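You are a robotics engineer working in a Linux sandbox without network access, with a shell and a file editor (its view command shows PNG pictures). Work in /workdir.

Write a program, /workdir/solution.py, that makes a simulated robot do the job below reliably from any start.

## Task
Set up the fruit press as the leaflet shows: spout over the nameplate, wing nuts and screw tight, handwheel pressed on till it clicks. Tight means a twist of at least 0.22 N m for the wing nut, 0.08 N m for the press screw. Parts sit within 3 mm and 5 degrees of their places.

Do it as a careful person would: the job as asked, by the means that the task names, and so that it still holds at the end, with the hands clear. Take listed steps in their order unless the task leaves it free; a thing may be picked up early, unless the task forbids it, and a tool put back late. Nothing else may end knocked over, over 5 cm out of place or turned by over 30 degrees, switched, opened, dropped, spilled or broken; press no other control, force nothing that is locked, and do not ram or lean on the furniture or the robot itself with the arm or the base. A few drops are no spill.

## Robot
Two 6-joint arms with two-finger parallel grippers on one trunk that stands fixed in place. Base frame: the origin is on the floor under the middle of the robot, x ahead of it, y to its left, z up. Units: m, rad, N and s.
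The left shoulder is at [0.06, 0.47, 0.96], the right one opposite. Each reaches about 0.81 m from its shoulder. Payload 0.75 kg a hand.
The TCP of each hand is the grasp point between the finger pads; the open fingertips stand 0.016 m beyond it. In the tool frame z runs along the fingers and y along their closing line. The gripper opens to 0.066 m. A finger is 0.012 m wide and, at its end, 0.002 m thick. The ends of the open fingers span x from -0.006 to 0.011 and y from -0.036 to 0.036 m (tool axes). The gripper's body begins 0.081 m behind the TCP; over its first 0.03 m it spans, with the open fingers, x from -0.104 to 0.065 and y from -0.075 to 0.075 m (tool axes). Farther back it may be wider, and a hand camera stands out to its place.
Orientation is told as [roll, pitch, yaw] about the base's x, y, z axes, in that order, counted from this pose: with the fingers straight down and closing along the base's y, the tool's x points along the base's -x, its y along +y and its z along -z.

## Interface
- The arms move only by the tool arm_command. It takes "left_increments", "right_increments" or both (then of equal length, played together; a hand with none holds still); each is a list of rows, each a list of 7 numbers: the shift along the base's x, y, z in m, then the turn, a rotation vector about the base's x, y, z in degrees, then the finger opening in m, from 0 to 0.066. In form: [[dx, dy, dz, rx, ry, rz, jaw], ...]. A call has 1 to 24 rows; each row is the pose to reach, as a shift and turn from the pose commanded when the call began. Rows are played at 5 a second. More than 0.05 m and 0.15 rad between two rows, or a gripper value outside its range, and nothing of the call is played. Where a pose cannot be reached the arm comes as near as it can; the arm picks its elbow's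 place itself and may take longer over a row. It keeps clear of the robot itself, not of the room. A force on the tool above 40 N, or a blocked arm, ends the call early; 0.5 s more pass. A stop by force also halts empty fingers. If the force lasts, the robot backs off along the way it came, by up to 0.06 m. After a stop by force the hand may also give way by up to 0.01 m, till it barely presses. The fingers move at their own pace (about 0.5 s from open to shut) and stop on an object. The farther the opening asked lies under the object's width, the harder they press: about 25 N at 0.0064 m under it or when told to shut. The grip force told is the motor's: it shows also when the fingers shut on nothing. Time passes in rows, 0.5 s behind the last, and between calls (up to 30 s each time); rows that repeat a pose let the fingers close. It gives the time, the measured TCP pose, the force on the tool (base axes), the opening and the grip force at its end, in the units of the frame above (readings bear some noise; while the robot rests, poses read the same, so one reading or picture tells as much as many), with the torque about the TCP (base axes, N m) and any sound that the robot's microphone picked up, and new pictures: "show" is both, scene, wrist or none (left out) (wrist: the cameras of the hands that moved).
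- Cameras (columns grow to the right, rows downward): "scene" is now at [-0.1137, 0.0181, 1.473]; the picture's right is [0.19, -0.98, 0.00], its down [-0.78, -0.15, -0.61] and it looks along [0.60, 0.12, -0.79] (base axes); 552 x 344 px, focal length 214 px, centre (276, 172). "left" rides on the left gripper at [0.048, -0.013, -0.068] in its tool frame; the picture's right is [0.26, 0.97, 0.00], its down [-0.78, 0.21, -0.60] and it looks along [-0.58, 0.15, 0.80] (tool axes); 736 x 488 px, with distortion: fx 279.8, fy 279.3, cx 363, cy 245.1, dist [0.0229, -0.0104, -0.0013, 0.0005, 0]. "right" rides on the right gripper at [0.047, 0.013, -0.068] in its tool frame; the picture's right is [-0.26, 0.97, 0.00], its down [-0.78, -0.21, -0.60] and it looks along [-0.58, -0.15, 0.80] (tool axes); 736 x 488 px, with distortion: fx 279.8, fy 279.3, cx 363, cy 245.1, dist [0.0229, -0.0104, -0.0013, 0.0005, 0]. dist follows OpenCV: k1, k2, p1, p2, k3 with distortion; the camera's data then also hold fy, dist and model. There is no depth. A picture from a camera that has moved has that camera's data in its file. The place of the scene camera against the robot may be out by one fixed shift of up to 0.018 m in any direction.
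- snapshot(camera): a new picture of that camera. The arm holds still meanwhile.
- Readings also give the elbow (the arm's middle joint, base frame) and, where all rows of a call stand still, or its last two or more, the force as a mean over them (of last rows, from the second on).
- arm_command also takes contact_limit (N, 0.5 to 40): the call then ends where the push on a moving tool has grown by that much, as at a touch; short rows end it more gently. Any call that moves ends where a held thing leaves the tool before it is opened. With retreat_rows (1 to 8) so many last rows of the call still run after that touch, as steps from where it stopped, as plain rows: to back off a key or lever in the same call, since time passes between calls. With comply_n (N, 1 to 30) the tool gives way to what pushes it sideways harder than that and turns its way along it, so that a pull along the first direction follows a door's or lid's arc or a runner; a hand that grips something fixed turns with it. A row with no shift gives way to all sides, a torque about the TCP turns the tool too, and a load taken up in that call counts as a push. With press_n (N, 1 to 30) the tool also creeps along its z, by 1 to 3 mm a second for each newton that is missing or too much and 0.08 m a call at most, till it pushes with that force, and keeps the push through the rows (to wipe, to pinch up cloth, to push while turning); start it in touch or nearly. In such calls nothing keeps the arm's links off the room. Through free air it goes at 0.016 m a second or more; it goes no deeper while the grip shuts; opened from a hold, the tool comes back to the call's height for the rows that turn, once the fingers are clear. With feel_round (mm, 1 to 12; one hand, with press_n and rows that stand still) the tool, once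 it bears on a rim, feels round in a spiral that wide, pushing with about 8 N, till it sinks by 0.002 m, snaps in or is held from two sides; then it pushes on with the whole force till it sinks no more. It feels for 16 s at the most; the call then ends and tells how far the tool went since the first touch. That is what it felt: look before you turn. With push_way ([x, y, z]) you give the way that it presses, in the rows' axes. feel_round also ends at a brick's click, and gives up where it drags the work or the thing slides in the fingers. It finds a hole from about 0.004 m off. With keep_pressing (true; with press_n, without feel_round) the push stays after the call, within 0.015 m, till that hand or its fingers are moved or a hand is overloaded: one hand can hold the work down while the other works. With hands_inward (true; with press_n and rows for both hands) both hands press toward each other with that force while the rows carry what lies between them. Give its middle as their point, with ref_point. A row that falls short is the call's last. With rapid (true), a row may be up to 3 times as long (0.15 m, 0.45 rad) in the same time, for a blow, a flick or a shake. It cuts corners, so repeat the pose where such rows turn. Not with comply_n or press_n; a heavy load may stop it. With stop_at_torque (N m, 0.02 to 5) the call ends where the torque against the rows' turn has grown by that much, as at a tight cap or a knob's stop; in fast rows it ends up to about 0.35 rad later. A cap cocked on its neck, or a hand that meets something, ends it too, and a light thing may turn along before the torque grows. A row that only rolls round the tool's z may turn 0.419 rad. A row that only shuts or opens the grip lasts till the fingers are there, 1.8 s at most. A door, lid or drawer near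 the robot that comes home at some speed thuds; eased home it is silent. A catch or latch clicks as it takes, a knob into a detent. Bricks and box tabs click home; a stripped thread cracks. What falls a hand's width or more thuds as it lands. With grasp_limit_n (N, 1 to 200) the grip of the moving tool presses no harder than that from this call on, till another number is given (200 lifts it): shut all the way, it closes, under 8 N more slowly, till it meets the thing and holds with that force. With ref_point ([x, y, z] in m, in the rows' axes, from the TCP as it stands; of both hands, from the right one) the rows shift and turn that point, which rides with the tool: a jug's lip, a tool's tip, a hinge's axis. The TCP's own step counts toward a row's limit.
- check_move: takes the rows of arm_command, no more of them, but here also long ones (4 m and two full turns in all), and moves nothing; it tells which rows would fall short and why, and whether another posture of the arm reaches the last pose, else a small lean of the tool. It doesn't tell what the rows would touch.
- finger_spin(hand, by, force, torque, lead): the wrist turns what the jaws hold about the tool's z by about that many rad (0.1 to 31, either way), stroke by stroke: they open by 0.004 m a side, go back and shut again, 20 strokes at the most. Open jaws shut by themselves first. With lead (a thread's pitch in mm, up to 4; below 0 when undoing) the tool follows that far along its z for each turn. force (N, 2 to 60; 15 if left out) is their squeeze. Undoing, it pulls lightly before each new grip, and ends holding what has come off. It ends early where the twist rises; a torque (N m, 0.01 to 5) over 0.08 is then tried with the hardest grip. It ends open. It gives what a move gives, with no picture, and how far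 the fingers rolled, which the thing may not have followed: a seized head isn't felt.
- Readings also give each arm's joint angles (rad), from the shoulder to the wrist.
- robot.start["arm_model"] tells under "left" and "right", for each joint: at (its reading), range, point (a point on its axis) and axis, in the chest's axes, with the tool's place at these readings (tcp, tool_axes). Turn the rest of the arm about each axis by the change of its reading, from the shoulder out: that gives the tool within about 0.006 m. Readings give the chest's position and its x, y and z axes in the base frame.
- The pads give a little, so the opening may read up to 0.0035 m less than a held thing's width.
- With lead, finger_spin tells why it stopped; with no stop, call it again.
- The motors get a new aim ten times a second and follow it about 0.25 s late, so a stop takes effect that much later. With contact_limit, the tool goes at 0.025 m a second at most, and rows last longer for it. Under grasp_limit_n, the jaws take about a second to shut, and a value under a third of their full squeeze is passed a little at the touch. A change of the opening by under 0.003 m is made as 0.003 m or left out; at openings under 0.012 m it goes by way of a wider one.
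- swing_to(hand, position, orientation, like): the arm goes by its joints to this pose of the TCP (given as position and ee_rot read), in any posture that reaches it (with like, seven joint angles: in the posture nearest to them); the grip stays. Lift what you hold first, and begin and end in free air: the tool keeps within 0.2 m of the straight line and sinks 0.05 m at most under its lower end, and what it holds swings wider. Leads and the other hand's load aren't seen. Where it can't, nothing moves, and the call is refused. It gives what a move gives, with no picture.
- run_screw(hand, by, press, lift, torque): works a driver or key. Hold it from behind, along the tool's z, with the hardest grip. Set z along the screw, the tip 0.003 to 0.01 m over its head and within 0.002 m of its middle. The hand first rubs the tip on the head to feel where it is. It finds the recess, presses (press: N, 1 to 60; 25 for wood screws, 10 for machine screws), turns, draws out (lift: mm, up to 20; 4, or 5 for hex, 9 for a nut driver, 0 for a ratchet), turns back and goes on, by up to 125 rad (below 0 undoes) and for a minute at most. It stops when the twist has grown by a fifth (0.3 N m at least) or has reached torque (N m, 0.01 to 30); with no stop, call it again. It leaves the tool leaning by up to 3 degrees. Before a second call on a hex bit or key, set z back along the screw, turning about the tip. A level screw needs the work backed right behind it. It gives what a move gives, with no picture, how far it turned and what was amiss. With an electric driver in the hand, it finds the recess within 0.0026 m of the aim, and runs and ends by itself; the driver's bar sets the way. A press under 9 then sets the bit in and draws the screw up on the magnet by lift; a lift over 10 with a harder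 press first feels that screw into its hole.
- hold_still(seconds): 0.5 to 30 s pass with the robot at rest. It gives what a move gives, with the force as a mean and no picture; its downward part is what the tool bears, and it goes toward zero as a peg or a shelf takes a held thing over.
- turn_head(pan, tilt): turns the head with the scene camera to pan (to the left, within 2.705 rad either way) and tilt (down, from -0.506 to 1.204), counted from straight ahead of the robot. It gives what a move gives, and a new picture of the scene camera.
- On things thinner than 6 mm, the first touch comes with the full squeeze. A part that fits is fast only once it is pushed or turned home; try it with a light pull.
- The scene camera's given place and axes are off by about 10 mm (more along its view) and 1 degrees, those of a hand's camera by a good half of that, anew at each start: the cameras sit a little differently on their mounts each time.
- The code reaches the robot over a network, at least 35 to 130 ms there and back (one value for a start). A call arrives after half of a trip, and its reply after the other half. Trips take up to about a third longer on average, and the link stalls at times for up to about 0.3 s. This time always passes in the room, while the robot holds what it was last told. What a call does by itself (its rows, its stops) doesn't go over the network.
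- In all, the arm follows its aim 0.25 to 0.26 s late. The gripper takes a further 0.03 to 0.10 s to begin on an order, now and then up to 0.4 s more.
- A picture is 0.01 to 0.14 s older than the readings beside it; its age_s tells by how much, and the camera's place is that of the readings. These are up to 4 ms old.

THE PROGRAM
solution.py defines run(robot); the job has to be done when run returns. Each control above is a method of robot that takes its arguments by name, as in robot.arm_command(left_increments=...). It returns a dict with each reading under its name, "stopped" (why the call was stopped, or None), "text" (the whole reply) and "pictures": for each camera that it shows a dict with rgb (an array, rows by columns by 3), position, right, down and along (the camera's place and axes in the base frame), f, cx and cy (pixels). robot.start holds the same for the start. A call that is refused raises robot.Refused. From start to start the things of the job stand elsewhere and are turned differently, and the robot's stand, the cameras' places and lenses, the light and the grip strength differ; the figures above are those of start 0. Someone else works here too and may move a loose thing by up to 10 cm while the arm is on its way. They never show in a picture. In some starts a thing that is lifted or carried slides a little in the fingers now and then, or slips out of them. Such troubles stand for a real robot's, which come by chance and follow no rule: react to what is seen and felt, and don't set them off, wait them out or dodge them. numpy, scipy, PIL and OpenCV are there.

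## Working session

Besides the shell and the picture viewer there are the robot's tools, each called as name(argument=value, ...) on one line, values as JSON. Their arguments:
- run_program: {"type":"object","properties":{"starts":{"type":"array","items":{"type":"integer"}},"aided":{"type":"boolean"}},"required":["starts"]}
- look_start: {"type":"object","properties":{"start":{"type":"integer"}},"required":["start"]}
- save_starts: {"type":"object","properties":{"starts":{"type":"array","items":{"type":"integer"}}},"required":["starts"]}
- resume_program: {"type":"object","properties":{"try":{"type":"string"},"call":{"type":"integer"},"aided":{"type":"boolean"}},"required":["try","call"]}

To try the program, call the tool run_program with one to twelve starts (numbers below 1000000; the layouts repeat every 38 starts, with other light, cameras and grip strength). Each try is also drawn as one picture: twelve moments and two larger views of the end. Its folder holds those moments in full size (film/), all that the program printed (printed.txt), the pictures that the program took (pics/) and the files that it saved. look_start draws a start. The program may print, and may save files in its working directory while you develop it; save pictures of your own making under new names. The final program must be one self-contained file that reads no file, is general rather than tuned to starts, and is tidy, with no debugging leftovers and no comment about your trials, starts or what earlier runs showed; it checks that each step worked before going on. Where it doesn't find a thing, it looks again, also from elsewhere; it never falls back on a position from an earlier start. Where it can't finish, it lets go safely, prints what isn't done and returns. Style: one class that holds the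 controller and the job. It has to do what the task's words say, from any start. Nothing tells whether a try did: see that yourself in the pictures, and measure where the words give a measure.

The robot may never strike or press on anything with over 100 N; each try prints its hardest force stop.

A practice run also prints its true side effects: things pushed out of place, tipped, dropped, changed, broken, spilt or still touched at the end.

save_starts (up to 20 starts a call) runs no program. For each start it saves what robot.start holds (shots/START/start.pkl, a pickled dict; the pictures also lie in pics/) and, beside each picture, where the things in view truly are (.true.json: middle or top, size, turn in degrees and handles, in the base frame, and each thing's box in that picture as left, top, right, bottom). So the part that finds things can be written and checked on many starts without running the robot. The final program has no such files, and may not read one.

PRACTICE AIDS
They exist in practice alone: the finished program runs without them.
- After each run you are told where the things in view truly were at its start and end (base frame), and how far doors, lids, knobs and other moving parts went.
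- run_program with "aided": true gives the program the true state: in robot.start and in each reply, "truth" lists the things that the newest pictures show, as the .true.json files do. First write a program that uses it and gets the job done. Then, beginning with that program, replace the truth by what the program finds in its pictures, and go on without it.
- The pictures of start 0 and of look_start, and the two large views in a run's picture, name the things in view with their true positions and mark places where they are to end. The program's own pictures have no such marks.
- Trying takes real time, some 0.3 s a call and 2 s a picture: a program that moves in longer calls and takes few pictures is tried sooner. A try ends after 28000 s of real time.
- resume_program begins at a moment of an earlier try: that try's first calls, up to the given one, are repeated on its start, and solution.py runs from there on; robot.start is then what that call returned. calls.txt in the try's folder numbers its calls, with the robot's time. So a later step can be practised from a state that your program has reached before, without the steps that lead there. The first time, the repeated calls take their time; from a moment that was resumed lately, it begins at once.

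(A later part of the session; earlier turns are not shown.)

```bash
cd /workdir; cat src/a_geom.py src/b_grip.py src/d_const.py
```

```text
"""Sets up the fruit press with two soft arms and their hand cameras.

Every part has a small geometric model.  Fitting a model to the edges in a picture gives the part's pose; a
Kalman filter turns those fits into the places of the parts and into a calibration of both arms.
"""
import copy
import functools
import heapq
import itertools
from types import SimpleNamespace as Record

import cv2
import numpy as np
from scipy.spatial import ConvexHull, cKDTree
from scipy.spatial.transform import Rotation

PI = np.pi
MM = 0.001
TABLE = 0.74
OPEN = 0.066
EYE = np.eye(4)
UP = np.array([0.0, 0.0, 1.0])


def need(condition, trouble):
    """Breaks off the present attempt unless the condition holds."""
    if not condition:
        raise RuntimeError(trouble)


# ---------------------------------------------------------------- poses


def unit(v):
    return np.asarray(v, float) / (np.linalg.norm(v) + 1e-12)


def wrap(angle, period=2 * PI):
    return (angle + period / 2) % period - period / 2


def rot_x(a):
    c, s = np.cos(a), np.sin(a)
    return np.array([[1, 0, 0, 0], [0, c, -s, 0], [0, s, c, 0], [0, 0, 0, 1]])


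def rot_y(a):
    c, s = np.cos(a), np.sin(a)
    return np.array([[c, 0, s, 0], [0, 1, 0, 0], [-s, 0, c, 0], [0, 0, 0, 1]])


def rot_z(a):
    c, s = np.cos(a), np.sin(a)
    return np.array([[c, -s, 0, 0], [s, c, 0, 0], [0, 0, 1, 0], [0, 0, 0, 1]])


def at(x=0.0, y=0.0, z=0.0, yaw=0.0):
    pose = rot_z(yaw)
    pose[:3, 3] = x, y, z
    return pose


def frame(axes, origin):
    pose = np.eye(4)
    pose[:3, :3], pose[:3, 3] = axes, origin
    return pose


def inverse(pose):
    return frame(pose[:3, :3].T, -pose[:3, :3].T @ pose[:3, 3])


def apply(pose, points):
    return np.asarray(points) @ pose[:3, :3].T + pose[:3, 3]


def step(six):
    """The pose of a shift and a rotation vector."""
    return frame(cv2.Rodrigues(np.array(six[3:], float))[0], six[:3])


def carried(pose):
    """How a small step in a frame reads in a frame that has this pose in the first."""
    back, (x, y, z) = pose[:3, :3].T, pose[:3, 3]
    return np.block([[back, back @ [[0, z, -y], [-z, 0, x], [y, -x, 0]]], [np.zeros((3, 3)), back]])


def turn_of(axes):
    return Rotation.from_matrix(axes).as_rotvec()


def between(a, b):
    """The step, in the axes of a, that leads from a to b."""
    change = inverse(a) @ b
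    return np.r_[change[:3, 3], turn_of(change[:3, :3])]


def offset(a, b):
    """The shift and the turn, in base axes, that lead from a to b."""
    return np.r_[b[:3, 3] - a[:3, 3], turn_of(b[:3, :3] @ a[:3, :3].T)]


def moved(pose, six):
    """The pose after a shift and a turn about its own origin, both in base axes."""
    change = step(six)
    return frame(change[:3, :3] @ pose[:3, :3], pose[:3, 3] + change[:3, 3])


def raised(pose, height):
    return at(z=height) @ pose


def yaw_of(pose):
    return np.arctan2(pose[1, 0] - pose[0, 1], pose[0, 0] + pose[1, 1])


def tilt_of(pose):
    return np.arccos(np.clip(pose[2, 2], -1, 1))


def pointing(position, azimuth, lean=0.0, spin=0.0):
    """A tool pose with the fingers down, leaning toward the azimuth and spun about its own z."""
    return at(*position, azimuth) @ rot_y(PI - lean) @ rot_z(spin)


# ---------------------------------------------------------------- arms

HANDS = ("left", "right")
SHOULDER = {"left": np.array([0.06, 0.47, 0.96]), "right": np.array([0.06, -0.47, 0.96])}
MIRROR = {"left": np.array([-1, 1, 1, -1, 1, -1]), "right": np.ones(6)}
UPPER_ARM, ELBOW_BEND, FOREARM, HAND = np.hypot(0.06, 0.3), np.arctan2(0.06, 0.3), 0.3, 0.1997
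LOWEST = np.array([-1.9, -1.7, 0.3, -2.0, 0.25, -2.85])
HIGHEST = np.array([1.9, 1.15, 2.9, 2.0, 2.1, 2.85])


def elbow_frame(hand, q):
    return at(*SHOULDER[hand], q[0]) @ rot_y(q[1]) @ at(0.06, 0, 0.3) @ rot_y(q[2])


def forward(hand, q):
    return elbow_frame(hand, q) @ at(z=FOREARM, yaw=q[3]) @ rot_y(q[4]) @ at(z=HAND, yaw=q[5])


def forearm_clearance(hand, q, points):
    """How far the forearm keeps from those of the points that are high enough to matter."""
    x, y, z = apply(inverse(elbow_frame(hand, q)), points[points[:, 2] > TABLE + 0.1]).T
    return np.sqrt(x**2 + y**2 + (z - np.clip(z, 0, FOREARM)) ** 2).min(initial=1.0) - 0.035


def backward(hand, pose):
    """The joint angles for a tool pose; beyond reach, those of the stretched arm."""
    wrist = pose[:3, 3] - HAND * pose[:3, 2] - SHOULDER[hand]
    elbow = np.arccos(np.clip((wrist @ wrist - UPPER_ARM**2 - FOREARM**2) / (2 * UPPER_ARM * FOREARM), -1, 1))
    upper = np.arctan2(np.hypot(*wrist[:2]), wrist[2])
    upper -= np.arctan2(FOREARM * np.sin(elbow), UPPER_ARM + FOREARM * np.cos(elbow))
    waist = np.arctan2(wrist[1], wrist[0])
    rest = (rot_z(waist) @ rot_y(upper + elbow)).T[:3, :3] @ pose[:3, :3]
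    return np.array([waist, upper - ELBOW_BEND, elbow + ELBOW_BEND, np.arctan2(rest[1, 2], rest[0, 2]),
                     np.arccos(np.clip(rest[2, 2], -1, 1)), np.arctan2(rest[2, 1], -rest[2, 0])])


def leeway(q):
    """How far the joints are from their limits, the stretched elbow and the straight wrist (rad)."""
    return min((q - LOWEST).min(), (HIGHEST - q).min(), q[2] - ELBOW_BEND - 0.42)


# ---------------------------------------------------------------- shapes (given in mm)


def line(a, b, count, pose=EYE):
    a, b = apply(pose, np.array([a, b]) * MM)
    share = (np.arange(count) + 1.0) / (count + 1)
    return [("edge", np.c_[a + share[:, None] * (b - a), np.tile(unit(b - a), (count, 1))])]


def around(count, gap=0.0):
    """Angles all round, but for a gap of this half angle toward -y."""
    return gap - PI / 2 + (np.arange(count) + 0.5) / count * (2 * PI - 2 * gap)


def ring(radius, z, count, pose=EYE, gap=0.0):
    c, s = np.cos(around(count, gap)), np.sin(around(count, gap))
    points = apply(pose, np.c_[radius * c, radius * s, np.full(count, z)] * MM)
    return [("edge", np.c_[points, np.c_[-s, c, 0 * c] @ pose[:3, :3].T])]


def solid(corners, pose=EYE):
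    return [("solid", apply(pose, np.array(corners) * MM))]


def box(x, y, z, pose=EYE):
    return solid(list(itertools.product(x, y, z)), pose)


def flank(r0, z0, r1, z1, count, pose=EYE):
    """The outline of a cone or cylinder, which depends on where it is seen from."""
    return [("flank", (r0 * MM, z0 * MM, r1 * MM, z1 * MM, count, pose))]


def lathe(profile, count, pose=EYE):
    """A convex turned body from (radius, z) pairs, with so many outline points on each stretch."""
    angle = np.arange(16) * PI / 8
    body = solid([(r * np.cos(a), r * np.sin(a), z) for r, z in profile for a in angle], pose)
    return body + [item for a, b in zip(profile, profile[1:]) if count for item in flank(*a, *b, count, pose)]


def bulge(profile, count, gap=0.0):
    """A round edge that runs through the profile's outermost point as the eye sees it; with radii below 0, the innermost."""
    return [("bulge", (np.array(profile) * MM, around(count, gap) + PI * (profile[0][0] < 0)))]


def tube(inner, outer, z0, z1, gap=0.0):
    bounds = np.linspace(gap - PI / 2, 1.5 * PI - gap, 17)
    return [("solid", np.array([(r * np.cos(a), r * np.sin(a), z) for r in (inner / 0.981, outer)
                                for a in pair for z in (z0, z1)]) * MM) for pair in zip(bounds, bounds[1:])]


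def outline(corners, counts, pose=EYE):
    """Edges from corner to corner, round a face."""
    pairs = zip(corners, corners[1:] + corners[:1], itertools.cycle(counts))
    return [item for a, b, count in pairs if count for item in line(a, b, count, pose)]


def model(items):
    def of(kind):
        return [value for key, value in items if key == kind]

    faces, cloud = [], []
    for corners in of("solid"):
        hull = ConvexHull(corners)
        faces.append(hull.equations[np.unique(hull.equations.round(4), axis=0, return_index=True)[1]])
        for a, b in corners[np.unique(np.sort(hull.simplices[:, [0, 1, 1, 2, 2, 0]].reshape(-1, 2)), axis=0)]:
            cloud.append(np.linspace(a, b, int(np.linalg.norm(b - a) / 0.004) + 2))
    cloud = np.vstack(cloud)
    cloud = cloud[np.unique((cloud / 0.004).round(), axis=0, return_index=True)[1]]
    return Record(edges=np.vstack(of("edge") + [np.zeros((0, 6))]), flanks=of("flank"), bulges=of("bulge"),
                  cloud=cloud, corners=np.vstack(of("solid")), faces=np.vstack(faces).astype(np.float32),
                  first=np.cumsum([0] + [len(f) for f in faces[:-1]]))


def distance(shape, points):
    """How far each point is outside the shape, at the least."""
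    beyond = points.astype(np.float32) @ shape.faces[:, :3].T + shape.faces[:, 3]
    return np.maximum.reduceat(beyond, shape.first, 1).min(1)


def hidden(shape, points, eye, margin):
    """Which points the shape, grown by the margin, hides from the eye."""
    if not len(points):
        return np.zeros(0, bool)
    normals = shape.faces[:, :3].T
    beyond = points.astype(np.float32) @ normals + shape.faces[:, 3] - np.float32(margin)
    rate = (eye - points).astype(np.float32) @ normals
    reach = -beyond / np.where(np.abs(rate) < 1e-9, np.float32(1e-9), rate)
    enter = np.maximum.reduceat(np.where(rate < 0, reach, 0), shape.first, 1)
    leave = np.minimum.reduceat(np.where(rate >= 0, reach, 1), shape.first, 1)
    return (np.maximum(enter, 0) < np.minimum(leave, 1)).any(1)


def contour(shape, eye):
    """Points and directions of all edges and outlines, for an eye given in the shape's frame."""
    pieces = [shape.edges]
    for r0, z0, r1, z1, count, pose in shape.flanks:
        seen = (eye - pose[:3, 3]) @ pose[:3, :3]
        cosine = (r0 + (r1 - r0) / (z1 - z0) * (seen[2] - z0)) / max(np.hypot(*seen[:2]), 1e-9)
        share = (np.arange(count)[:, None] + 1.0) / (count + 1) if abs(cosine) < 1 else np.full((count, 1), np.nan)
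        for side in (1, -1):
            angle = np.arctan2(seen[1], seen[0]) + side * np.arccos(np.clip(cosine, -1, 1))
            a, b = apply(pose, [(r * np.cos(angle), r * np.sin(angle), z) for r, z in ((r0, z0), (r1, z1))])
            pieces.append(np.c_[a + share * (b - a), np.tile(unit(b - a), (count, 1))])
    for profile, angle in shape.bulges:
        c, s = np.cos(angle), np.sin(angle)
        out = np.arctan2(profile[:, 0] - (eye[0] * c + eye[1] * s)[:, None], eye[2] - profile[:, 1])
        r, z = profile[out.argmax(1)].T
        pieces.append(np.c_[r * c, r * s, z, -s, c, 0 * c])
    return np.vstack(pieces)


def finger_edges(jaw):
    """The three outline edges of each finger that the hand's camera sees."""
    items = solid(np.eye(4, 3) + 999)
    for side in (-1, 1):
        near, far = (8.8, side * (jaw / 2 + 0.1), 17.35), (-1.15, side * (jaw / 2 - 0.3), 16.55)
        items += line(near, far, 10) + line(near, (18.5, side * (jaw / 2 + 20.2), -30), 30)
        items += line(far, (-17.3, side * (jaw / 2 + 4), -30), 30)
    return model(items)


@functools.lru_cache(None)
def gripper(jaw, whole=True):
    """The fingers at an opening in mm; the whole gripper adds the camera, the body and the wrist."""
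    items = []
    for side in (-1, 1):
        wedge = [(9, 0, 17.4), (9, 1, 17.4), (-1.5, -0.3, 16.8), (-1.5, 1, 16.8),
                 (22, 6.5, -60), (24.6, 33, -60), (-27.6, 6.5, -60), (-27.6, 33, -60)]
        knuckle = [(x, y, z) for y in (14, 43) for x, z in ((-12, -32), (17, -32), (24, -42), (24, -62), (-24, -62))]
        for corners in (wedge, knuckle):
            items += solid([(x, side * (jaw / 2 + y), z) for x, y, z in corners])
    if whole:
        items += box((-30, 30), (-jaw / 2 - 42, jaw / 2 + 42), (-81, -60)) + box((30, 66), (-32, 32), (-100, -60))
        items += box((-104, 65), (-75, 75), (-150, -81)) + box((-35, 35), (-40, 40), (-235, -150))
    return model(items)


# ---------------------------------------------------------------- the job

ORDER = ("pan", "basket", "bag", "plate", "block", "beam", "nut1", "nut2", "screw", "wheel")
# The parts that have play in their places.
FREE = ORDER[:5]
# What a part is centred on: the mate, the height on it, and how far that counts against the base's middle.
MATES = {"bag": ("basket", 0.03, 0.3), "plate": ("basket", 0.06, 0.3), "block": ("plate", 0.04, 0.5),
         "screw": ("beam", 0.0236, 1.0), "wheel": ("screw", 0.058, 1.0)}
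NUT_THREAD = Record(pitch=0.00125, torque=0.4, creep=0.35, flats=PI, turn=0.0, height=0.002, floor=0.02)
THREADS = {"nut1": NUT_THREAD, "nut2": NUT_THREAD,
           "screw": Record(pitch=0.0015, torque=0.22, creep=0.15, flats=PI / 3, turn=PI / 6, height=0.041, floor=0.0266)}
NUTS, STUDS = ("nut1", "nut2"), (-0.1, 0.1)
# Each part in all the ways it may stand on the base, as a cloud of points.
BUILT = {name: np.vstack([apply(at(stud, 0, PARTS[name].seat, yaw), PARTS[name].shape.cloud)
                          for stud in (STUDS if name in NUTS else [0])
                          for yaw in {"pan": (0, PI), "nut1": (0, PI / 2)}.get(name, [0])]) for name in ORDER}
PARKED = {hand: pointing((0.3, SHOULDER[hand][1], 1.08), 0.0, 0.2) for hand in HANDS}
OVERVIEW = ((0.34, 0.11, 0.1), (0.43, 0.13, 0.2), (0.25, 0.13, 0.0), (0.26, 0.4, 0.0), (0.34, 0.42, 0.1), (0.42, 0.4, 0.2))
PLATFORM = (0.19, 0.838)
UPRIGHT_REACH = 0.562
EMPTY = 0.0015
CELL = 0.005
SEARCH_STEP = 0.003
SEARCH_GRID = np.mgrid[0.17:0.8:SEARCH_STEP, -0.75:0.75:SEARCH_STEP]
# An arm's unknowns: its joints' offsets, the camera's seat, and a remainder that passes.
JOINTS, SEAT, REMAINDER = slice(0, 6), slice(6, 12), slice(12, 18)
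ARM_DOUBT = np.r_[[28] * 6, 3, 3, 7, 5, 5, 5, 1, 1, 1, 3, 3, 3] * 0.001
HOLD_DOUBT = np.array([0.0015, 0.0012, 0.0015, 0.04, 0.06, 0.04])
STRAY = np.array([0.006, 0.006, 0.006, 0.1, 0.1, 0.15])
CLOSE = np.array([0.0005, 0.0005, 0.001, 0.015, 0.015, 0.01])
FINE = np.array([0.0007, 0.0007, 0.003, 0.015, 0.015, 0.008])
FAIR = np.array([0.0015, 0.0015, 0.004, 0.025, 0.025, 0.025])
LOOSE = np.array([0.0018, 0.0018, 0.002, 0.035, 0.035, 0.1])
```

```bash
cd /workdir; cat src/b_parts.py src/c_cam.py
```

```text
def base_shape():
    items = box((-128.7, 128.7), (-78.4, 78.4), (0, 28.4))
    for side in (-1, 1):
        items += flank(3.6, -126, 3.6, 126, 30, at(0, side * 0.0758, 0.026) @ rot_y(PI / 2))
        items += flank(3.6, -76, 3.6, 76, 20, at(side * 0.1261, 0, 0.026) @ rot_x(PI / 2))
        post = at(side * 0.1)
        items += lathe([(16.8, 29.6), (16.8, 34.4), (8.7, 39.6)], 0, post)
        items += ring(16.8, 29.6, 24, post) + ring(16.8, 34.4, 24, post)
        items += lathe([(8.7, 39.6), (8.7, 149.7)], 26, post) + ring(8.7, 149.7, 20, post)
        items += lathe([(3.85, 149.7), (3.85, 184)], 12, post) + ring(3.85, 149.7, 10, post) + ring(3.85, 184, 12, post)
        for y in (-0.0531, 0.0531):
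            pin = at(side * 0.0531, y)
            items += lathe([(3.8, 29.6), (3.8, 37.4), (1.5, 41)], 2, pin) + ring(3.8, 29.6, 10, pin)
    return model(items)


def pan_shape():
    items = tube(65.6, 70, 0, 24, 0.197) + lathe([(66, 0), (66, 3.5)], 0) + flank(69.9, 0, 69.9, 22, 4)
    items += bulge([(70, 22), (70, 24)], 80, 0.2) + bulge([(-65.4, 22), (-65.4, 24)], 80, 0.2) + ring(69.9, 1.4, 30, gap=0.25)
    items += box((-12.7, 12.7), (-99.8, -60), (0, 3.5)) + line((-12.7, -99.8, 3.5), (12.7, -99.8, 3.5), 8)
    for s in (-1, 1):
        items += box((s * 12.7, s * 15.8), (-99.8, -68), (0, 17.6)) + line((s * 12.8, -64.1, 24), (s * 13.7, -68.6, 24), 3)
        items += outline([(s * x, y, 17.6) for x, y in ((12.7, -70), (12.7, -99.8), (15.8, -99.8), (15.8, -70))],
                         (10, 1, 10, 0))
        for y in (-0.0397, 0.0397):
            items += lathe([(3, 3.5), (3, 9.5), (1.15, 12)], 2, at(s * 0.0397, y)) + ring(1.15, 12, 4, at(s * 0.0397, y))
    return model(items)


def basket_shape():
    return model(tube(44, 50.8, 0, 69.2) + flank(50.7, 5, 50.7, 69.2, 10)
                 + ring(43.9, 0, 30) + ring(43.9, 69.2, 71) + ring(50.7, 69.2, 71))


def bag_shape():
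    belly = [(37, 2), (39.1, 10), (39.7, 20), (38.7, 31), (33.3, 38.6)]
    return model(lathe(belly, 0) + bulge(belly, 72) + lathe([(6.8, 38.6), (6.8, 51)], 2)
                 + lathe([(6.8, 51), (11.9, 59)], 0) + ring(11.9, 59, 29))


def plate_shape():
    return model(lathe([(41.9, 0), (41.9, 11.7)], 3) + ring(41.9, 11.7, 70) + lathe([(20.5, 11.7), (20.5, 35.5)], 6)
                 + ring(20.5, 35.5, 40) + lathe([(5, 35.5), (5, 39.5), (3, 45.8)], 2) + ring(3, 45.8, 8))


def block_shape():
    return model(lathe([(24.7, 0), (24.7, 23.6)], 8) + ring(24.7, 23.6, 50)
                 + lathe([(14, 23.6), (14, 26.1)], 0) + ring(14, 26.1, 40))


def beam_shape():
    corners = [(-118.1, -15.9), (118.1, -15.9), (118.1, 15.9), (-118.1, 15.9)]
    items = box((-118.1, 118.1), (-15.9, 15.9), (0, 15.8))
    items += outline([(*c, 15.8) for c in corners], (44, 10)) + outline([(*c, 0) for c in corners], (16, 4))
    items += lathe([(14.25, 15.8), (14.25, 23.6)], 2) + ring(14.25, 23.6, 30) + ring(6.4, 23.6, 20)
    return model(items + ring(4.6, 15.8, 16, at(0.1)) + ring(4.6, 15.8, 16, at(-0.1)))


def nut_shape():
    items = lathe([(9.35, 0), (9.35, 10.6)], 4) + ring(9.35, 10.6, 24) + ring(4.2, 10.6, 16) + ring(9.35, 0, 16)
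    wing = [(10.4, 1.5), (20.2, 13.3), (18.9, 17.9), (15.5, 19.7), (6.7, 10.6)]
    for s in (-1, 1):
        items += solid([(s * x, y, z) for x, z in wing for y in (-1.9, 1.9)])
        for y in (-1.9, 1.9):
            items += outline([(s * x, y, z) for x, z in wing], (5, 2, 2, 4, 0))
        for x, z in wing[1:3]:
            items += line((s * x, -1.9, z), (s * x, 1.9, z), 2)
    return model(items)


def screw_shape():
    hexagon = [(14.4 * np.sin(a), 14.4 * np.cos(a)) for a in np.arange(6) * PI / 3]
    items = lathe([(4.75, 0), (4.75, 18)], 8) + ring(4.4, 0, 10) + lathe([(5.65, 18), (5.65, 38.8)], 8)
    items += lathe([(4.8, 52.7), (4.8, 62), (3.65, 64.6)], 0) + flank(4.8, 52.7, 4.8, 62, 6) + ring(3.65, 64.6, 10)
    items += solid([(*c, z) for c in hexagon for z in (38.8, 52.7)])
    for z in (38.8, 52.7):
        items += outline([(*c, z) for c in hexagon], (6,))
    return model(items + [item for c in hexagon for item in line((*c, 38.8), (*c, 52.7), 6)])


def wheel_shape():
    return model(tube(20.7, 27.9, 0, 14.8) + ring(27.9, 14.8, 50) + ring(20.7, 14.8, 40) + flank(27.9, 0, 27.9, 14.8, 5)
                 + lathe([(11.8, 0), (11.8, 18.4)], 2) + ring(11.8, 18.4, 24))


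def holder_shape():
    corners = [(-24.9, -24.9), (24.9, -24.9), (24.9, 24.9), (-24.9, 24.9)]
    items = box((-25, 25), (-25, 25), (0, 50)) + outline([(*c, 50) for c in corners], (14,)) + ring(7.4, 50, 20)
    return model(items + [item for c in corners for item in line((*c, 0), (*c, 50), 10)])


def grasp(height, past, openings, side=0.0, turn=0.0, skew=0.0, drawback=0.0, rest=EYE):
    """A way to hold a part, at all leans of the tool.  The spot held lies at this height and so far to the side, and
    the tips go past it; there is an opening to take and one to let go.  With a skew the part turns into line as the
    fingers shut.  A drawback keeps the grasp for want of a better one."""
    spot = apply(rest @ rot_z(turn), np.array([0, side, height]) * MM)
    return [Record(opening=openings[0] * MM, release=openings[1] * MM, drawback=drawback, lean=abs(lean), skewed=bool(skew),
                   **{key: inverse(rest) @ pointing(spot, turn + angle, lean) @ at(-0.001, 0, (past - 17) * MM)
                      for key, angle in (("pose", skew), ("hold", 0.0))})
            for lean in np.radians(np.arange(-48, 67, 6))]


def part(shape, tint, sure, period=0.0, seat=0.0, entry=0.0, grasps=(), proud=0.0, rough=1, rest=EYE):
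    """The tint is brightness, redness and yellowness beside the table; a fit of the sure quality leaves no doubt.
    A part looks the same after a turn by its period (0: after any).  Its seat is its height on the press, its entry
    the way down to that, and it may stay so proud when let go.  Its rest is how it lies on a table at the origin."""
    flat = apply(rest, shape.corners)[:, :2]
    flat = flat[ConvexHull(flat).vertices]
    rim = np.vstack([np.linspace(a, b, int(np.linalg.norm(b - a) / 0.015) + 1, False)
                     for a, b in zip(flat, np.roll(flat, -1, 0))])
    return Record(shape=shape, tint=np.array(tint), sure=sure, period=period, seat=seat * MM, entry=entry * MM,
                  grasps=grasps, proud=proud * MM, rough=rough, rest=rest, area=ConvexHull(flat).volume,
                  radius=np.linalg.norm(flat, axis=1).max(), height=apply(rest, shape.corners)[:, 2].max(),
                  footprint=apply(inverse(rest), np.c_[rim, np.zeros(len(rim))]))


LYING = at(z=0.0108) @ rot_y(np.radians(79)) @ at(z=-0.032)
NUT_GRASPS = grasp(6, 4.5, (36, 30)) + grasp(13, 8, (58, 52), turn=PI / 2, drawback=1.0)
NUT_GRASPS += [way for skew in (-0.45, 0.45) for way in grasp(6, 4.5, (46, 36), skew=skew, drawback=1.2)]
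SCREW_GRASPS = [way for turn in (0, PI) for skew in (0, -0.6, 0.6)
                for way in grasp(45.8, 6, (46 + 25 * abs(skew), 40), 0, turn, skew, 2 * abs(skew), LYING)]
PAN_GRASPS = [way for turn in np.radians(np.arange(-150, 151, 15)) if abs(wrap(turn - PI / 4, PI / 2)) > 0.1
              for side, way_round in ((67.4, 0), (-67.4, PI)) for way in grasp(16, 8, (20, 14), side, turn + way_round)[::2]]
BEAM_GRASPS = grasp(9, 6, (50, 42)) + grasp(9, 6, (40, 40), drawback=0.3)
BEAM_GRASPS += [way for turn in np.radians([45, 70, 90, 110, 135]) for way in grasp(19, 2.5, (42, 38), 0, turn, drawback=0.9)[8:]]
BASKET_GRASPS = grasp(58, 12, (26, 18), 47.5) + grasp(58, 12, (26, 18), -47.5)
PARTS = {
    "base": part(base_shape(), (0.1, 0.08, 0.06), 1.48, PI),
    "pan": part(pan_shape(), (0.3, 0, 0), 1.38, 2 * PI, 29.6, 13, PAN_GRASPS),
    "basket": part(basket_shape(), (-0.1, 0.05, 0.07), 1.22, 0, 33.1, 11, BASKET_GRASPS),
    "plate": part(plate_shape(), (0.2, 0.06, 0.09), 1.4, 0, 76.5, 30, grasp(25, 7, (58, 50))),
    "block": part(block_shape(), (-0.35, 0.14, 0.05), 1.6, 0, 112, 12, grasp(14, 8, (66, 60))),
    "beam": part(beam_shape(), (-0.3, 0.26, 0.03), 1.65, PI, 149.7, 37, BEAM_GRASPS),
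    "holder": part(holder_shape(), (0.2, 0.04, 0.07), 1.6, PI / 2),
    "bag": part(bag_shape(), (0.4, 0.01, 0.05), 1.52, 0, 33.1, 70, grasp(51, 6, (42, 30)), 7, rough=3),
    "wheel": part(wheel_shape(), (-0.4, 0.26, 0.03), 1.6, 0, 194.3, 14, grasp(8, 6, (66, 66)), 2.5),
    "nut1": part(nut_shape(), (-0.45, 0.07, 0.13), 1.38, PI, 165.5, 21, NUT_GRASPS, 7.7),
    "nut2": part(nut_shape(), (-0.45, 0.07, 0.13), 1.38, PI, 165.5, 21, NUT_GRASPS, 7.7),
    "screw": part(screw_shape(), (-0.15, 0, 0), 1.0, 2 * PI, 141.6, 35, SCREW_GRASPS, 9.4, rest=LYING),
}
# ---------------------------------------------------------------- pictures


def camera_pose(picture):
    u, _, v = np.linalg.svd(np.array([picture["right"], picture["down"], picture["along"]]).T)
    return frame(u @ v, picture["position"])


def prepare(picture, gain=1.0):
    """A picture as brightness and two colour contrasts, with its lens."""
    rgb = np.asarray(picture["rgb"], np.float32)
    r, g, b = cv2.split(rgb * gain)
    tones = cv2.GaussianBlur(cv2.merge([(r + g + b) / 3, (r - g) * 1.2, ((r + g) / 2 - b) * 1.2]), (0, 0), 0.6)
    smooth = cv2.GaussianBlur(tones, (0, 0), 1.0)
    gx, gy = cv2.Sobel(smooth, -1, 1, 0) / 8, cv2.Sobel(smooth, -1, 0, 1) / 8
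    xx, xy, yy = (gx * gx).sum(2), (gx * gy).sum(2), (gy * gy).sum(2)
    return Record(rgb=rgb, tones=tones, anchored=False, grain=np.dstack([xx - yy, 2 * xy]) / (xx + yy + 16)[..., None],
                  slope=np.sqrt(xx + yy), focal=np.array([picture["f"], picture["fy"]]),
                  centre=np.array([picture["cx"], picture["cy"]]), lens=np.array(picture["dist"], float))


def suited(view, name):
    """The picture as it suits a part: the bright steel of the screw has only faint edges."""
    return view.keen if name == "screw" else view


def project(view, points):
    depth = np.maximum(points[..., 2], 1e-4)
    x, y, k = points[..., 0] / depth, points[..., 1] / depth, view.lens
    r = np.minimum(x * x + y * y, 3.0)
    gain = 1 + r * (k[0] + r * (k[1] + r * k[4]))
    return np.stack([x * gain + 2 * k[2] * x * y + k[3] * (r + 2 * x * x),
                     y * gain + k[2] * (r + 2 * y * y) + 2 * k[3] * x * y], -1) * view.focal + view.centre


def rays(view, pixels):
    matrix = np.array([[view.focal[0], 0, view.centre[0]], [0, view.focal[1], view.centre[1]], [0, 0, 1]])
    flat = cv2.undistortPoints(np.array(pixels, float).reshape(-1, 1, 2), matrix, view.lens).reshape(-1, 2)
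    return np.c_[flat, np.ones(len(flat))]


def sample(image, pixels, border=cv2.BORDER_REPLICATE):
    return cv2.remap(image, pixels.astype(np.float32), None, cv2.INTER_LINEAR, borderMode=border)


def in_sight(view, points):
    """Which points, given in the camera's frame, lie within the picture."""
    pixels = project(view, points)
    return (points[..., 2] > 0.01) & ((pixels > 3) & (pixels < np.array(view.rgb.shape[1::-1]) - 4)).all(-1)


def visible_edges(view, shape, pose, others=()):
    """Indices, points, pixels and normals of the edges that show; poses are in the camera's frame."""
    eye = inverse(pose)[:3, 3]
    edges = contour(shape, eye)
    index = np.flatnonzero(np.isfinite(edges[:, 0]))
    index = index[in_sight(view, apply(pose, edges[index, :3]))]
    index = index[~hidden(shape, edges[index, :3], eye, -0.0002)]
    for other, other_pose in others:
        back = inverse(other_pose)
        index = index[~hidden(other, apply(back @ pose, edges[index, :3]), back[:3, 3], 0.0007)]
    points = edges[index, :3]
    pixels = project(view, apply(pose, points))
    along = project(view, apply(pose, points + edges[index, 3:] * 1e-4)) - pixels
    along /= np.linalg.norm(along, axis=1, keepdims=True) + 1e-12
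    return index, points, pixels, along[:, ::-1] * [-1, 1]


def nearest_edges(view, pixels, normals, reach):
    """For each pixel, how far along its normal the likeliest edge lies, and how much to trust it."""
    steps = np.arange(-reach - 1, reach + 1.01, 0.5)
    spots = pixels[:, None] + steps[:, None] * normals[:, None]
    profile = sum(sample(view.tones, spots + k * normals[:, None, ::-1] * [1, -1]) for k in (-1, 0, 1)) / 3
    slope = np.linalg.norm(profile[:, 2:] - profile[:, :-2], axis=2)
    middle, steps = slope[:, 1:-1], steps[2:-2]
    peak = (middle >= slope[:, :-2]) & (middle > slope[:, 2:])
    best = (peak * np.minimum(middle, 20 + 0.2 * middle) * np.exp(-((steps / reach) ** 2))).argmax(1)
    row = np.arange(len(best))
    a, b, c = slope[row, best], slope[row, best + 1], slope[row, best + 2]
    found = peak[row, best]
    return steps[best] + found * 0.25 * (a - c) / np.minimum(a - 2 * b + c, -1e-6), found * np.clip((b - 2) / 6, 0, 1)


def edge_rates(view, pose, points, normals):
    """How each edge point moves along its normal as the shape steps in its own frame."""
    seen = apply(pose, points)
    pixels = project(view, seen)
    rate = np.stack([((project(view, seen + 1e-5 * axis) - pixels) * normals).sum(1) for axis in pose[:3, :3].T], 1)
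    return pixels, np.c_[rate, np.cross(points, rate)] / 1e-5


def agreement(view, pixels, normals):
    """How well the picture's grain runs along an outline, for each of its placings."""
    nx, ny = normals.T
    return (sample(view.grain, pixels, cv2.BORDER_CONSTANT) * np.c_[nx * nx - ny * ny, 2 * nx * ny]).sum(2).mean(1)


def fit_edges(view, shape, pose, prior, information, others=(), reaches=(6, 4, 3, 2, 2)):
    """Draws the shape onto the picture's edges; gives its pose, how well it matches and how sure that is."""
    for reach in reaches:
        index, points, pixels, normals = visible_edges(view, shape, pose, others)
        if len(points) < 12:
            return Record(pose=pose, score=0.0, count=0, share=0.0, likeness=0.0)
        gap, trust = nearest_edges(view, pixels, normals, reach)
        targets = pixels + gap[:, None] * normals
        for width in (0.5, 0.3, 0.22, 0.22):
            pixels, rates = edge_rates(view, pose, points, normals)
            miss = ((targets - pixels) * normals).sum(1)
            weight = trust / (1 + (miss / (width * reach)) ** 2) ** 2
            total = (rates.T * weight) @ rates + information
            pose = pose @ step(np.linalg.solve(total, (rates.T * weight) @ miss - information @ between(prior, pose)))
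    slack = 0.4 * reach * np.maximum(1, 0.15 / apply(pose, points)[:, 2])
    eye = inverse(pose)[:3, 3]
    edges = contour(shape, eye)[:, :3]
    whole = np.sum(~hidden(shape, edges[np.isfinite(edges[:, 0])], eye, -0.0002))
    return Record(pose=pose, information=total, score=np.mean(trust * (np.abs(miss) < slack)), count=len(points),
                  share=len(points) / whole, likeness=agreement(view, pixels[None], normals)[0])


def best_steps(view, shape, pose, spread, others=()):
    """Lets swarms of small steps within the spread find where the shape's edges meet the picture's; the best first."""
    _, points, pixels, normals = (part[::2] for part in visible_edges(view, shape, pose, others))
    if len(points) < 12:
        return []
    scale, (nx, ny) = np.linalg.cholesky(spread), normals.T[..., None]
    rates = edge_rates(view, pose, points, normals)[1] @ scale
    offsets = np.arange(-64, 65)
    spots = pixels[:, None] + offsets[:, None] * normals[:, None]
    slope, grain = sample(view.slope, spots, cv2.BORDER_CONSTANT), sample(view.grain, spots)
    edges = (slope == cv2.dilate(slope, np.ones((1, 3)))) * np.clip(slope / 3, 0, 1)
    edges *= np.maximum(grain[..., 0] * (nx * nx - ny * ny) + grain[..., 1] * 2 * nx * ny, 0)
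    chance = np.random.default_rng(0)
    swarms = chance.normal(0, 1.3, (8, 10, 6))
    for stride in np.geomspace(0.8, 0.06, 12):
        swarms = swarms.repeat(8, 1) + chance.normal(0, stride, (8, 80, 6))
        blur = np.maximum(0.5 * stride * np.linalg.norm(rates, axis=1), 1.0)[:, None]
        near = np.max([np.roll(edges, k, 1) * np.exp(-0.5 * (k / blur) ** 2) for k in range(-12, 13)], 0)
        merit = near[np.arange(len(near)), np.clip(swarms @ rates.T + 64.5, 0, 128).astype(int)].mean(2)
        merit -= 0.002 * (swarms**2).sum(2)
        swarms = np.take_along_axis(swarms, np.argsort(-merit)[:, :10, None], 1)
    return [pose @ step(scale @ swarms[k, 0]) for k in np.argsort(-merit.max(1))[:2]]


def best_shift(view, shape, pose, radius, others=()):
    """Slides the shape's outline over the picture; gives the pose at which it matches best, and how well."""
    _, _, pixels, normals = visible_edges(view, shape, pose, others)
    if len(pixels) < 12:
        return pose, 0.0
    thin = max(1, len(pixels) // 150)
    shifts = np.mgrid[-radius:radius + 1:2, -radius:radius + 1:2].reshape(2, -1).T
    match = agreement(view, pixels[::thin] + shifts[:, None], normals[::thin])
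    a, b = rays(view, [pixels.mean(0), pixels.mean(0) + shifts[match.argmax()]])
    return step(np.r_[0, 0, 0, np.cross(unit(a), unit(b))]) @ pose, float(match.max())


def fit_part(view, name, prior, spread, others, thorough=True):
    """Fits a part within the spread about a pose; a thorough fit tries more starts where the first leaves doubt."""
    def fit_from(start, reaches):
        fit = fit_edges(view, shape, start, prior, information, others, np.maximum(reaches, 2 * PARTS[name].rough))
        fit.surprise = np.sqrt(between(prior, fit.pose) @ information @ between(prior, fit.pose))
        return fit

    view, shape, information = suited(view, name), PARTS[name].shape, np.linalg.inv(spread)
    blur = 280 * np.sqrt(np.linalg.eigvalsh(spread[:3, :3])[-1]) / np.linalg.norm(prior[:3, 3])
    start = best_shift(view, shape, prior, int(min(3 * blur, 70)), others)[0] if blur > 1.5 else prior
    best = fit_from(start, (10, 8, 6, 4, 3, 2, 2) if blur > 8 else (5, 4, 3, 2, 2))
    for again in (False, True):
        if thorough and (0.45 < best.score < 0.72 if again else best.score < 0.9):
            starts = best_steps(view, shape, best.pose if again else prior, spread, others)
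            best = max([best] + [fit_from(start, (4, 3, 2, 2)) for start in starts], key=lambda fit: fit.score - 0.015 * fit.surprise)
    return best
```

```bash
cd /workdir; cat src/e_ctl.py
```

```text
class FruitPress:
    """The controller of both arms, and the job."""

    def __init__(self, robot):
        self.robot = robot
        self.reading = robot.start
        self.aim = {hand: self.measured(hand) for hand in HANDS}
        self.jaw = dict.fromkeys(HANDS, OPEN)
        self.lens = {hand: inverse(self.measured(hand)) @ camera_pose(robot.start["pictures"][hand]) for hand in HANDS}
        self.held = dict.fromkeys(HANDS)
        self.seat_known = dict.fromkeys(HANDS, False)
        self.mishaps = {hand: [] for hand in HANDS}
        self.where, self.lost, self.hints, self.studs = {}, {}, [], {}
        self.fitted, self.table, self.votes, self.clicked = [], None, 0.0, False
        self.slots = {name: slice(36 + 6 * i, 42 + 6 * i) for i, name in enumerate(PARTS)}
        self.slots.update(left=slice(0, 18), right=slice(18, 36))
        self.error = {hand: np.zeros(18) for hand in HANDS}
        self.spread = np.diag(np.r_[ARM_DOUBT, ARM_DOUBT, np.ones(6 * len(PARTS))] ** 2)
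        self.last_seen_from = {hand: self.measured(hand) for hand in HANDS}

    # ------------------------------------------------------------ readings and calibration

    def call(self, name, **arguments):
        reply = getattr(self.robot, name)(**arguments)
        if "left_position" in reply:
            self.reading = reply
        self.clicked |= any(sound in str(reply.get("heard")) for sound in ("snap", "click"))
        return reply

    def measured(self, hand):
        axes = Rotation.from_euler("xyz", self.reading[hand + "_ee_rot"]).as_matrix()
        return frame(axes, self.reading[hand + "_position"]) @ rot_y(PI)

    def joints(self, hand):
        return np.delete(self.reading[hand + "_joint angles"], 2) * MIRROR[hand]

    def width(self, hand):
        return self.reading[hand + "_gripper_width"]

    def force(self, hand):
        return np.array(self.reading[hand + "_force"])

    def tool(self, hand, error=None):
        """Where the tool truly is."""
        error = self.error[hand] if error is None else error
        q = self.joints(hand)
        read = self.measured(hand) @ inverse(forward(hand, q))
        return read @ forward(hand, q + error[JOINTS]) @ step(error[REMAINDER])

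    def seat(self, hand, error=None):
        """The camera in the tool's frame."""
        return self.lens[hand] @ step((self.error[hand] if error is None else error)[SEAT])

    def angles_for(self, hand, pose):
        """The joint readings at which the tool truly has this pose."""
        error = self.error[hand]
        return backward(hand, pose @ step(-error[REMAINDER])) - error[JOINTS]

    def note(self, name, pose, doubt, within=EYE):
        """Takes a part to be at this pose, with a doubt along and about the axes within which it has that pose."""
        slot, axes = self.slots[name], np.kron(np.eye(2), within[:3, :3])
        self.where[name] = pose
        self.spread[slot, :] = self.spread[:, slot] = 0
        self.spread[slot, slot] = axes.T @ np.diag(np.square(doubt)) @ axes

    def drift(self, hand):
        """Lets the remainder of the arm's error fade with the way gone since the last picture."""
        way = between(self.last_seen_from[hand], self.measured(hand))
        keep = 0.97 * np.exp(-np.linalg.norm(way[:3]) / 0.15 - np.linalg.norm(way[3:]) / 0.6)
        fade = np.r_[np.ones(12), np.full(6, keep)]
        slot = self.slots[hand]
        self.error[hand] = self.error[hand] * fade
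        self.spread[slot, :] *= fade[:, None]
        self.spread[:, slot] *= fade
        self.spread[slot, slot] += np.diag(np.r_[np.full(6, 4e-4), np.zeros(6), ARM_DOUBT[REMAINDER]] ** 2 * (1 - keep**2))
        self.last_seen_from[hand] = self.measured(hand)

    def on_press(self, name):
        return name in self.where and self.where[name][2, 3] > TABLE + 0.025

    def loosen(self, shift, name="base"):
        """Allows for a part having slid so far; the press slides as a whole."""
        whole = name in ["base"] + self.fitted
        centre, rates = at(*self.where["base" if whole else name][:3, 3]), np.zeros((len(self.spread), 3))
        slides = [centre @ slide @ inverse(centre) for slide in (at(1e-5), at(y=1e-5), at(yaw=(7e-5 if whole else 2e-4)))]
        for other in ["base"] + list(filter(self.on_press, PARTS)) if whole else [name]:
            rates[self.slots[other]] = np.transpose([between(self.where[other], slide @ self.where[other]) for slide in slides])
        self.spread += rates @ rates.T * (shift / 1e-5) ** 2

    def expect(self, hand, name):
        """A part's pose in the camera (the fingers' for None), and how that depends on the unknowns."""
        def pose_for(error):
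            back = inverse(self.seat(hand, error))
            return back if name is None else back @ inverse(self.tool(hand, error)) @ self.where[name]

        pose = pose_for(self.error[hand])
        rates = np.zeros((6, len(self.spread)))
        rates[:, self.slots[hand]] = np.array([between(pose, pose_for(self.error[hand] + 1e-5 * e))
                                               for e in np.eye(18)]).T / 1e-5
        if name is not None:
            rates[:, self.slots[name]] = np.eye(6)
        return Record(pose=pose, rates=rates, spread=rates @ self.spread @ rates.T)

    def learn(self, expected, fit):
        """Shares out among the unknowns what a fit has shown."""
        gain = self.spread @ expected.rates.T @ np.linalg.inv(expected.spread)
        change = gain @ between(expected.pose, fit.pose)
        self.spread -= gain @ (expected.spread - np.linalg.inv(fit.information)) @ gain.T
        self.spread = (self.spread + self.spread.T) / 2
        for hand in HANDS:
            self.error[hand] = self.error[hand] + change[self.slots[hand]]
        for name in self.where:
            self.restate(name, step(change[self.slots[name]]))

    def restate(self, name, change):
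        """Moves a part's frame, and its doubt with it."""
        slot, rates = self.slots[name], carried(change)
        self.where[name] = self.where[name] @ change
        self.spread[slot, :] = rates @ self.spread[slot, :]
        self.spread[:, slot] = self.spread[:, slot] @ rates.T

    def find_fingers(self, hand, view):
        """Calibrates the camera's seat on the outline of the open fingers."""
        shape, expected = finger_edges(self.width(hand) / MM), self.expect(hand, None)
        _, points, _, normals = visible_edges(view, shape, expected.pose)
        shifts = np.mgrid[-12:13, -12:13, -12:13].reshape(3, -1).T * 1.3 * MM
        match = agreement(view, project(view, apply(expected.pose, points[::3] + shifts[:, None])), normals[::3])
        start = expected.pose @ at(*shifts[match.argmax()])
        fit = fit_edges(view, shape, start, expected.pose, np.linalg.inv(expected.spread))
        if fit.score > 0.85:
            self.learn(expected, fit)
        return fit.score > 0.85

    # ------------------------------------------------------------ looking

    def picture(self, hand):
        """A picture from the hand's camera; where it is dark, the sum of several."""
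        total = 0.0
        for _ in range(16):
            picture = self.call("snapshot", camera=hand)["pictures"][hand]
            total = total + np.asarray(picture["rgb"], np.float32)
            if total.mean() > 40 * (1 + (np.mean(picture["rgb"]) < 20)):
                break
        self.drift(hand)
        view = prepare({**picture, "rgb": total})
        view.keen = prepare({**picture, "rgb": total}, 2.0)
        if not self.seat_known[hand] and self.width(hand) > OPEN - 0.003:
            self.seat_known[hand] = self.find_fingers(hand, view)
        return view

    def screens(self, hand, but):
        """All that may hide a part from this hand's camera, in the camera's frame."""
        back = inverse(self.seat(hand))
        world = back @ inverse(self.tool(hand))
        things = [(PARTS[name].shape, world @ pose) for name, pose in self.where.items() if name != but]
        if self.held[hand] and self.held[hand].name != but:
            things.append((PARTS[self.held[hand].name].shape, back @ self.held[hand].pose))
        return [(gripper(round(self.width(hand) / MM), False), back)] + things

    def unhidden(self, hand, view, but, points, margin):
        """Which points, given in the camera's frame, show in its picture."""
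        shown = in_sight(view, points)
        for shape, pose in self.screens(hand, but):
            shown[shown] = ~hidden(shape, apply(inverse(pose), points[shown]), inverse(pose)[:3, 3], margin)
        return shown

    def match(self, hand, view, name, thorough=True):
        """Fits a part near where it is thought to be."""
        expected = self.expect(hand, name)
        fit = fit_part(view, name, expected.pose, expected.spread, self.screens(hand, name), thorough)
        fit.expected = expected
        return fit

    def sight(self, hand, view, name, least=0.55):
        """Takes over what a fit of the part shows, if it is good; the less of it shows, the better it has to be.
        Where the part does not show as expected, tries whether it has slid or the arm is farther off."""
        fit, before = self.match(hand, view, name), self.spread.copy()
        if fit.count > 50 and (fit.score < 0.72 or fit.surprise > 4.5):
            self.loosen(0.004, name)
            if not view.anchored:
                self.spread[self.slots[hand], self.slots[hand]][REMAINDER, REMAINDER] += np.diag(2 * ARM_DOUBT[REMAINDER]) ** 2
            wider = self.match(hand, view, name)
            if wider.score > max(0.65, fit.score + (0.1 if fit.surprise < 4.5 else -0.03)):
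                fit = wider
            else:
                self.spread = before
        fit.good = fit.score >= (least if fit.count >= 25 else 0.8) and fit.surprise < 6
        if fit.good:
            self.learn(fit.expected, fit)
            view.anchored |= fit.count > 100
        return fit

    def sight_among(self, hand, view, name, poses, doubt):
        """Takes a part to be near the one of these poses that fits best, the likeliest being the first."""
        scores = []
        for pose in poses:
            self.note(name, pose, doubt)
            fit = self.match(hand, view, name, len(poses) < 8)
            scores.append(fit.score * (fit.count >= 25 and fit.surprise < 4))
            if scores[-1] > 0.85:
                break
        self.note(name, poses[int(np.argmax(scores))], doubt)
        return self.sight(hand, view, name).good

    # ------------------------------------------------------------ moving

    def play(self, hand, poses, **options):
        """Plays tool poses, given as readings; tells whether all of them were played."""
        for first in range(0, len(poses), 24):
            steps = [offset(self.aim[hand], pose) for pose in poses[first:first + 24]]
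            rows = [[*map(float, s[:3]), *map(float, np.degrees(s[3:])), float(self.jaw[hand])] for s in steps]
            reply = self.call("arm_command", **{hand + "_increments": rows}, **options)
            if reply["stopped"] or "out of reach" in reply["text"]:
                self.lose_aim(hand)
                return False
            self.aim[hand] = moved(self.aim[hand], steps[-1])
        return True

    def lose_aim(self, hand):
        """After the robot has changed the command by itself, takes the one that holds the arm where it is."""
        self.aim[hand] = self.resting(hand, backward(hand, self.measured(hand)))

    def resting(self, hand, q):
        """The command under which the joints rest at these angles, urged neither way."""
        return forward(hand, q + (self.lag(hand, q, 1) + self.lag(hand, q, -1)) / 2)

    def lag(self, hand, q, change):
        """How far the command has to lead joints that stick and sag, as they move this way."""
        span = np.hypot(*(forward(hand, q)[:3, 3] - SHOULDER[hand])[:2])
        return np.radians(np.where(change > 0, [0.1, -0.8 * span, -0.1, 0.1, 0.15, 0.1],
                                   [-0.1, -3.6 * span, -0.75, -0.1, -0.2, -0.1]))

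    def correct(self, hand, goal, share):
        """Books a share of what the joints fell short by to the command, so that the next move makes up for it."""
        short = goal - backward(hand, self.measured(hand))
        self.aim[hand] = forward(hand, backward(hand, self.aim[hand]) - share * np.clip(short, -0.04, 0.04))

    def sweep(self, hand, postures):
        """Moves joint by joint through these postures."""
        postures = [backward(hand, self.aim[hand])] + postures
        goal, change = postures[-1], postures[-1] - postures[-2]
        postures[-1] = goal + self.lag(hand, goal, change)
        poses = [self.aim[hand]]
        for a, b in zip(postures, postures[1:]):
            for share in np.linspace(0, 1, int(np.abs(b - a).max() / 0.01) + 2):
                pose = forward(hand, a + (b - a) * share)
                way = offset(poses[-1], pose)
                if np.linalg.norm(way[:3]) > 0.03 or np.linalg.norm(way[3:]) > 0.11 or share == 1:
                    poses.append(pose)
        need(self.play(hand, poses[1:] + poses[-1:] * 2), "the arm was stopped on its way")
        self.correct(hand, goal, 0.5 * (np.abs(change) > 0.05))

    def push(self, hand, way, pace=0.015, **options):
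        """Shifts and turns the command along a straight line."""
        count = int(max(np.linalg.norm(way[:3]) / pace, np.linalg.norm(way[3:]) / 0.1)) + 1
        poses = [moved(self.aim[hand], way * min(k / count, 1)) for k in range(1, count + 2)]
        return self.play(hand, poses, **options)

    def nudge(self, hand, way, care=FINE, learn=0.4, pace=0.015):
        """Shifts and turns the tool itself.  A way that is short beside the care spares the stickiest joints."""
        now = self.measured(hand)
        q = backward(hand, now)
        rates = np.array([offset(now, forward(hand, q + 1e-5 * e)) for e in np.eye(6)]).T / 1e-5 / care[:, None]
        ease = np.radians([1, 0.25, 0.7, 1, 1, 1]) * max(1, np.abs(way / care).max() / 2, abs(way[2] / care[2]) * 2) ** 2
        weight = rates.T @ rates
        change = np.linalg.solve(weight + np.diag(ease**-2), weight @ (backward(hand, moved(now, way)) - q))
        moving = np.abs(change) > np.radians([0.03, 0.15, 0.08, 0.08, 0.06, 0.1])
        command = np.where(moving, q + change + self.lag(hand, q + change, change), backward(hand, self.aim[hand]))
        need(self.push(hand, offset(self.aim[hand], forward(hand, command)), pace), "the hand was stopped")
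        self.correct(hand, q + change, learn * moving)

    def settle(self, hand, goal, care=FINE, tries=6):
        """Corrects the command till the tool rests at the goal, within the care."""
        for left in range(tries, -1, -1):
            miss = offset(self.tool(hand), goal)
            there = np.hypot(*miss[:2]) < care[0] and (np.abs(miss) < care).all()
            if there or not left:
                return there
            need(np.linalg.norm(miss[:3]) < 0.12, "the hand is far from its place")
            self.nudge(hand, miss, care)

    def roll(self, hand, angle, pace, **options):
        """Rolls the wrist alone by this angle, from where it is."""
        rest, count = self.resting(hand, backward(hand, self.measured(hand))), int(abs(angle) / pace) + 1
        return self.play(hand, [rest @ rot_z(angle * min(k / count, 1)) for k in range(count + 2)], **options)

    def swing(self, hand, pose):
        """A move by the robot's own planner, after which the command is known exactly."""
        angles = Rotation.from_matrix((pose @ rot_y(PI))[:3, :3]).as_euler("xyz")
        self.call("swing_to", hand=hand, position=list(map(float, pose[:3, 3])), orientation=list(map(float, angles)))
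        self.aim[hand] = pose

    def set_jaw(self, hand, opening, **options):
        self.jaw[hand] = opening
        return self.play(hand, [self.aim[hand]] * 2, **options)

    # ------------------------------------------------------------ keeping clear

    def obstacles(self, *but):
        clouds = [apply(pose, PARTS[name].shape.cloud) for name, pose in self.where.items() if name not in but]
        return np.vstack(clouds + [np.full((1, 3), 9.0)])

    def clearance(self, pose, jaw, points, load=None):
        """How far the gripper at this pose, with a load, keeps from these points and from the table."""
        bodies = [(gripper(round(jaw / MM)), pose)] + ([(PARTS[load.name].shape, pose @ load.pose)] if load else [])
        least = 0.05
        for shape, place in bodies:
            local = apply(inverse(place), points)
            local = local[((local > shape.corners.min(0) - least) & (local < shape.corners.max(0) + least)).all(1)]
            least = min(least, distance(shape, local).min()) if len(local) else least
        return least

    def headroom(self, pose, jaw, platform=True, load=None):
        """How far the gripper and its load are above the table, and clear of the robot's own platform."""
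        corners = apply(pose, gripper(round(jaw / MM)).corners)
        if load:
            corners = np.vstack([corners, apply(pose @ load.pose, PARTS[load.name].shape.corners)])
        beside = np.maximum(corners[:, 0] - PLATFORM[0], corners[:, 2] - PLATFORM[1]).min() if platform else np.inf
        return min(corners[:, 2].min() - TABLE, beside)

    def route(self, hand, start, end, margin):
        """Postures that lead from start to end past all known things, the shortest such way first."""
        points, load, jaw = self.obstacles(), self.held[hand], self.jaw[hand]

        def room(q):
            true = q + self.error[hand][JOINTS]
            pose = forward(hand, true)
            return min(self.clearance(pose, jaw, points, load), self.headroom(pose, jaw, load=load),
                       forearm_clearance(hand, true, points))

        ends = [(forward(hand, q)[:3, 3], min(room(q), margin) - 0.003) for q in (start, end)]

        @functools.lru_cache(None)
        def clear(i, j):
            a, b = stops[i], stops[j]
            for share in np.linspace(0, 1, int(np.abs(b - a).max() / 0.03) + 2)[1:]:
                q = a + (b - a) * share
                spot = forward(hand, q)[:3, 3]
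                if room(q) < min([margin] + [least + 0.15 * np.linalg.norm(spot - place) for place, least in ends]):
                    return False
            return True

        stops = [start, end]
        for q in (start, end):
            stops += [backward(hand, raised(forward(hand, q), height)) for height in (0.04, 0.09, 0.15)]
            stops += [q + np.array([0, -lift, 0, 0, 0.3 * lift, 0]) for lift in (0.1, 0.2, 0.35)]
            stops += [q + np.array([0, -1.4 * fold, fold, 0, 0.4 * fold, 0]) for fold in (0.3, 0.6, 0.9)]
        stops = stops[:2] + [q for q in stops[2:] if leeway(q) > -0.05]
        poses = [forward(hand, q) for q in stops]
        queue, done = [(0.0, [0])], set()
        while queue:
            length, path = heapq.heappop(queue)
            if path[-1] in done or (len(path) > 1 and not clear(*path[-2:])):
                continue
            if path[-1] == 1:
                return [stops[i] for i in path[1:]]
            done.add(path[-1])
            for j in set(range(len(stops))) - done:
                way = offset(poses[path[-1]], poses[j])
                heapq.heappush(queue, (length + np.linalg.norm(way * [1, 1, 1, 0.1, 0.1, 0.1]) + 0.01, path + [j]))
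        return None

    def travel(self, hand, goal):
        """Goes to a true pose on a way that keeps clear of all known things."""
        start, end = backward(hand, self.aim[hand]), self.angles_for(hand, goal)
        need(leeway(end) > -0.15, "a pose is out of reach")
        route = next(filter(None, (self.route(hand, start, end, margin) for margin in (0.03, 0.012, 0.005))), None)
        need(route, "no free way")
        self.sweep(hand, route)

    def viewpoint(self, hand, target, reach, azimuth, lean, spin=0.0):
        """The tool pose that shows the target from this far, just beyond the fingertips."""
        pose = pointing((0, 0, 0), azimuth, lean, spin)
        lens = self.lens[hand][:3, 3]
        return at(*(target - apply(pose, lens + reach * unit([-0.2, -8 * lens[1], 1])))) @ pose

    def bearing(self, hand, point):
        return np.arctan2(*(point - SHOULDER[hand])[1::-1])

    def park(self, hand):
        if np.linalg.norm(offset(self.measured(hand), PARKED[hand])[:3]) > 0.08:
            self.travel(hand, PARKED[hand])

    def stand_by(self, working):
        """Gets the other hand out of the way."""
        self.park(HANDS[working == HANDS[0]])
```

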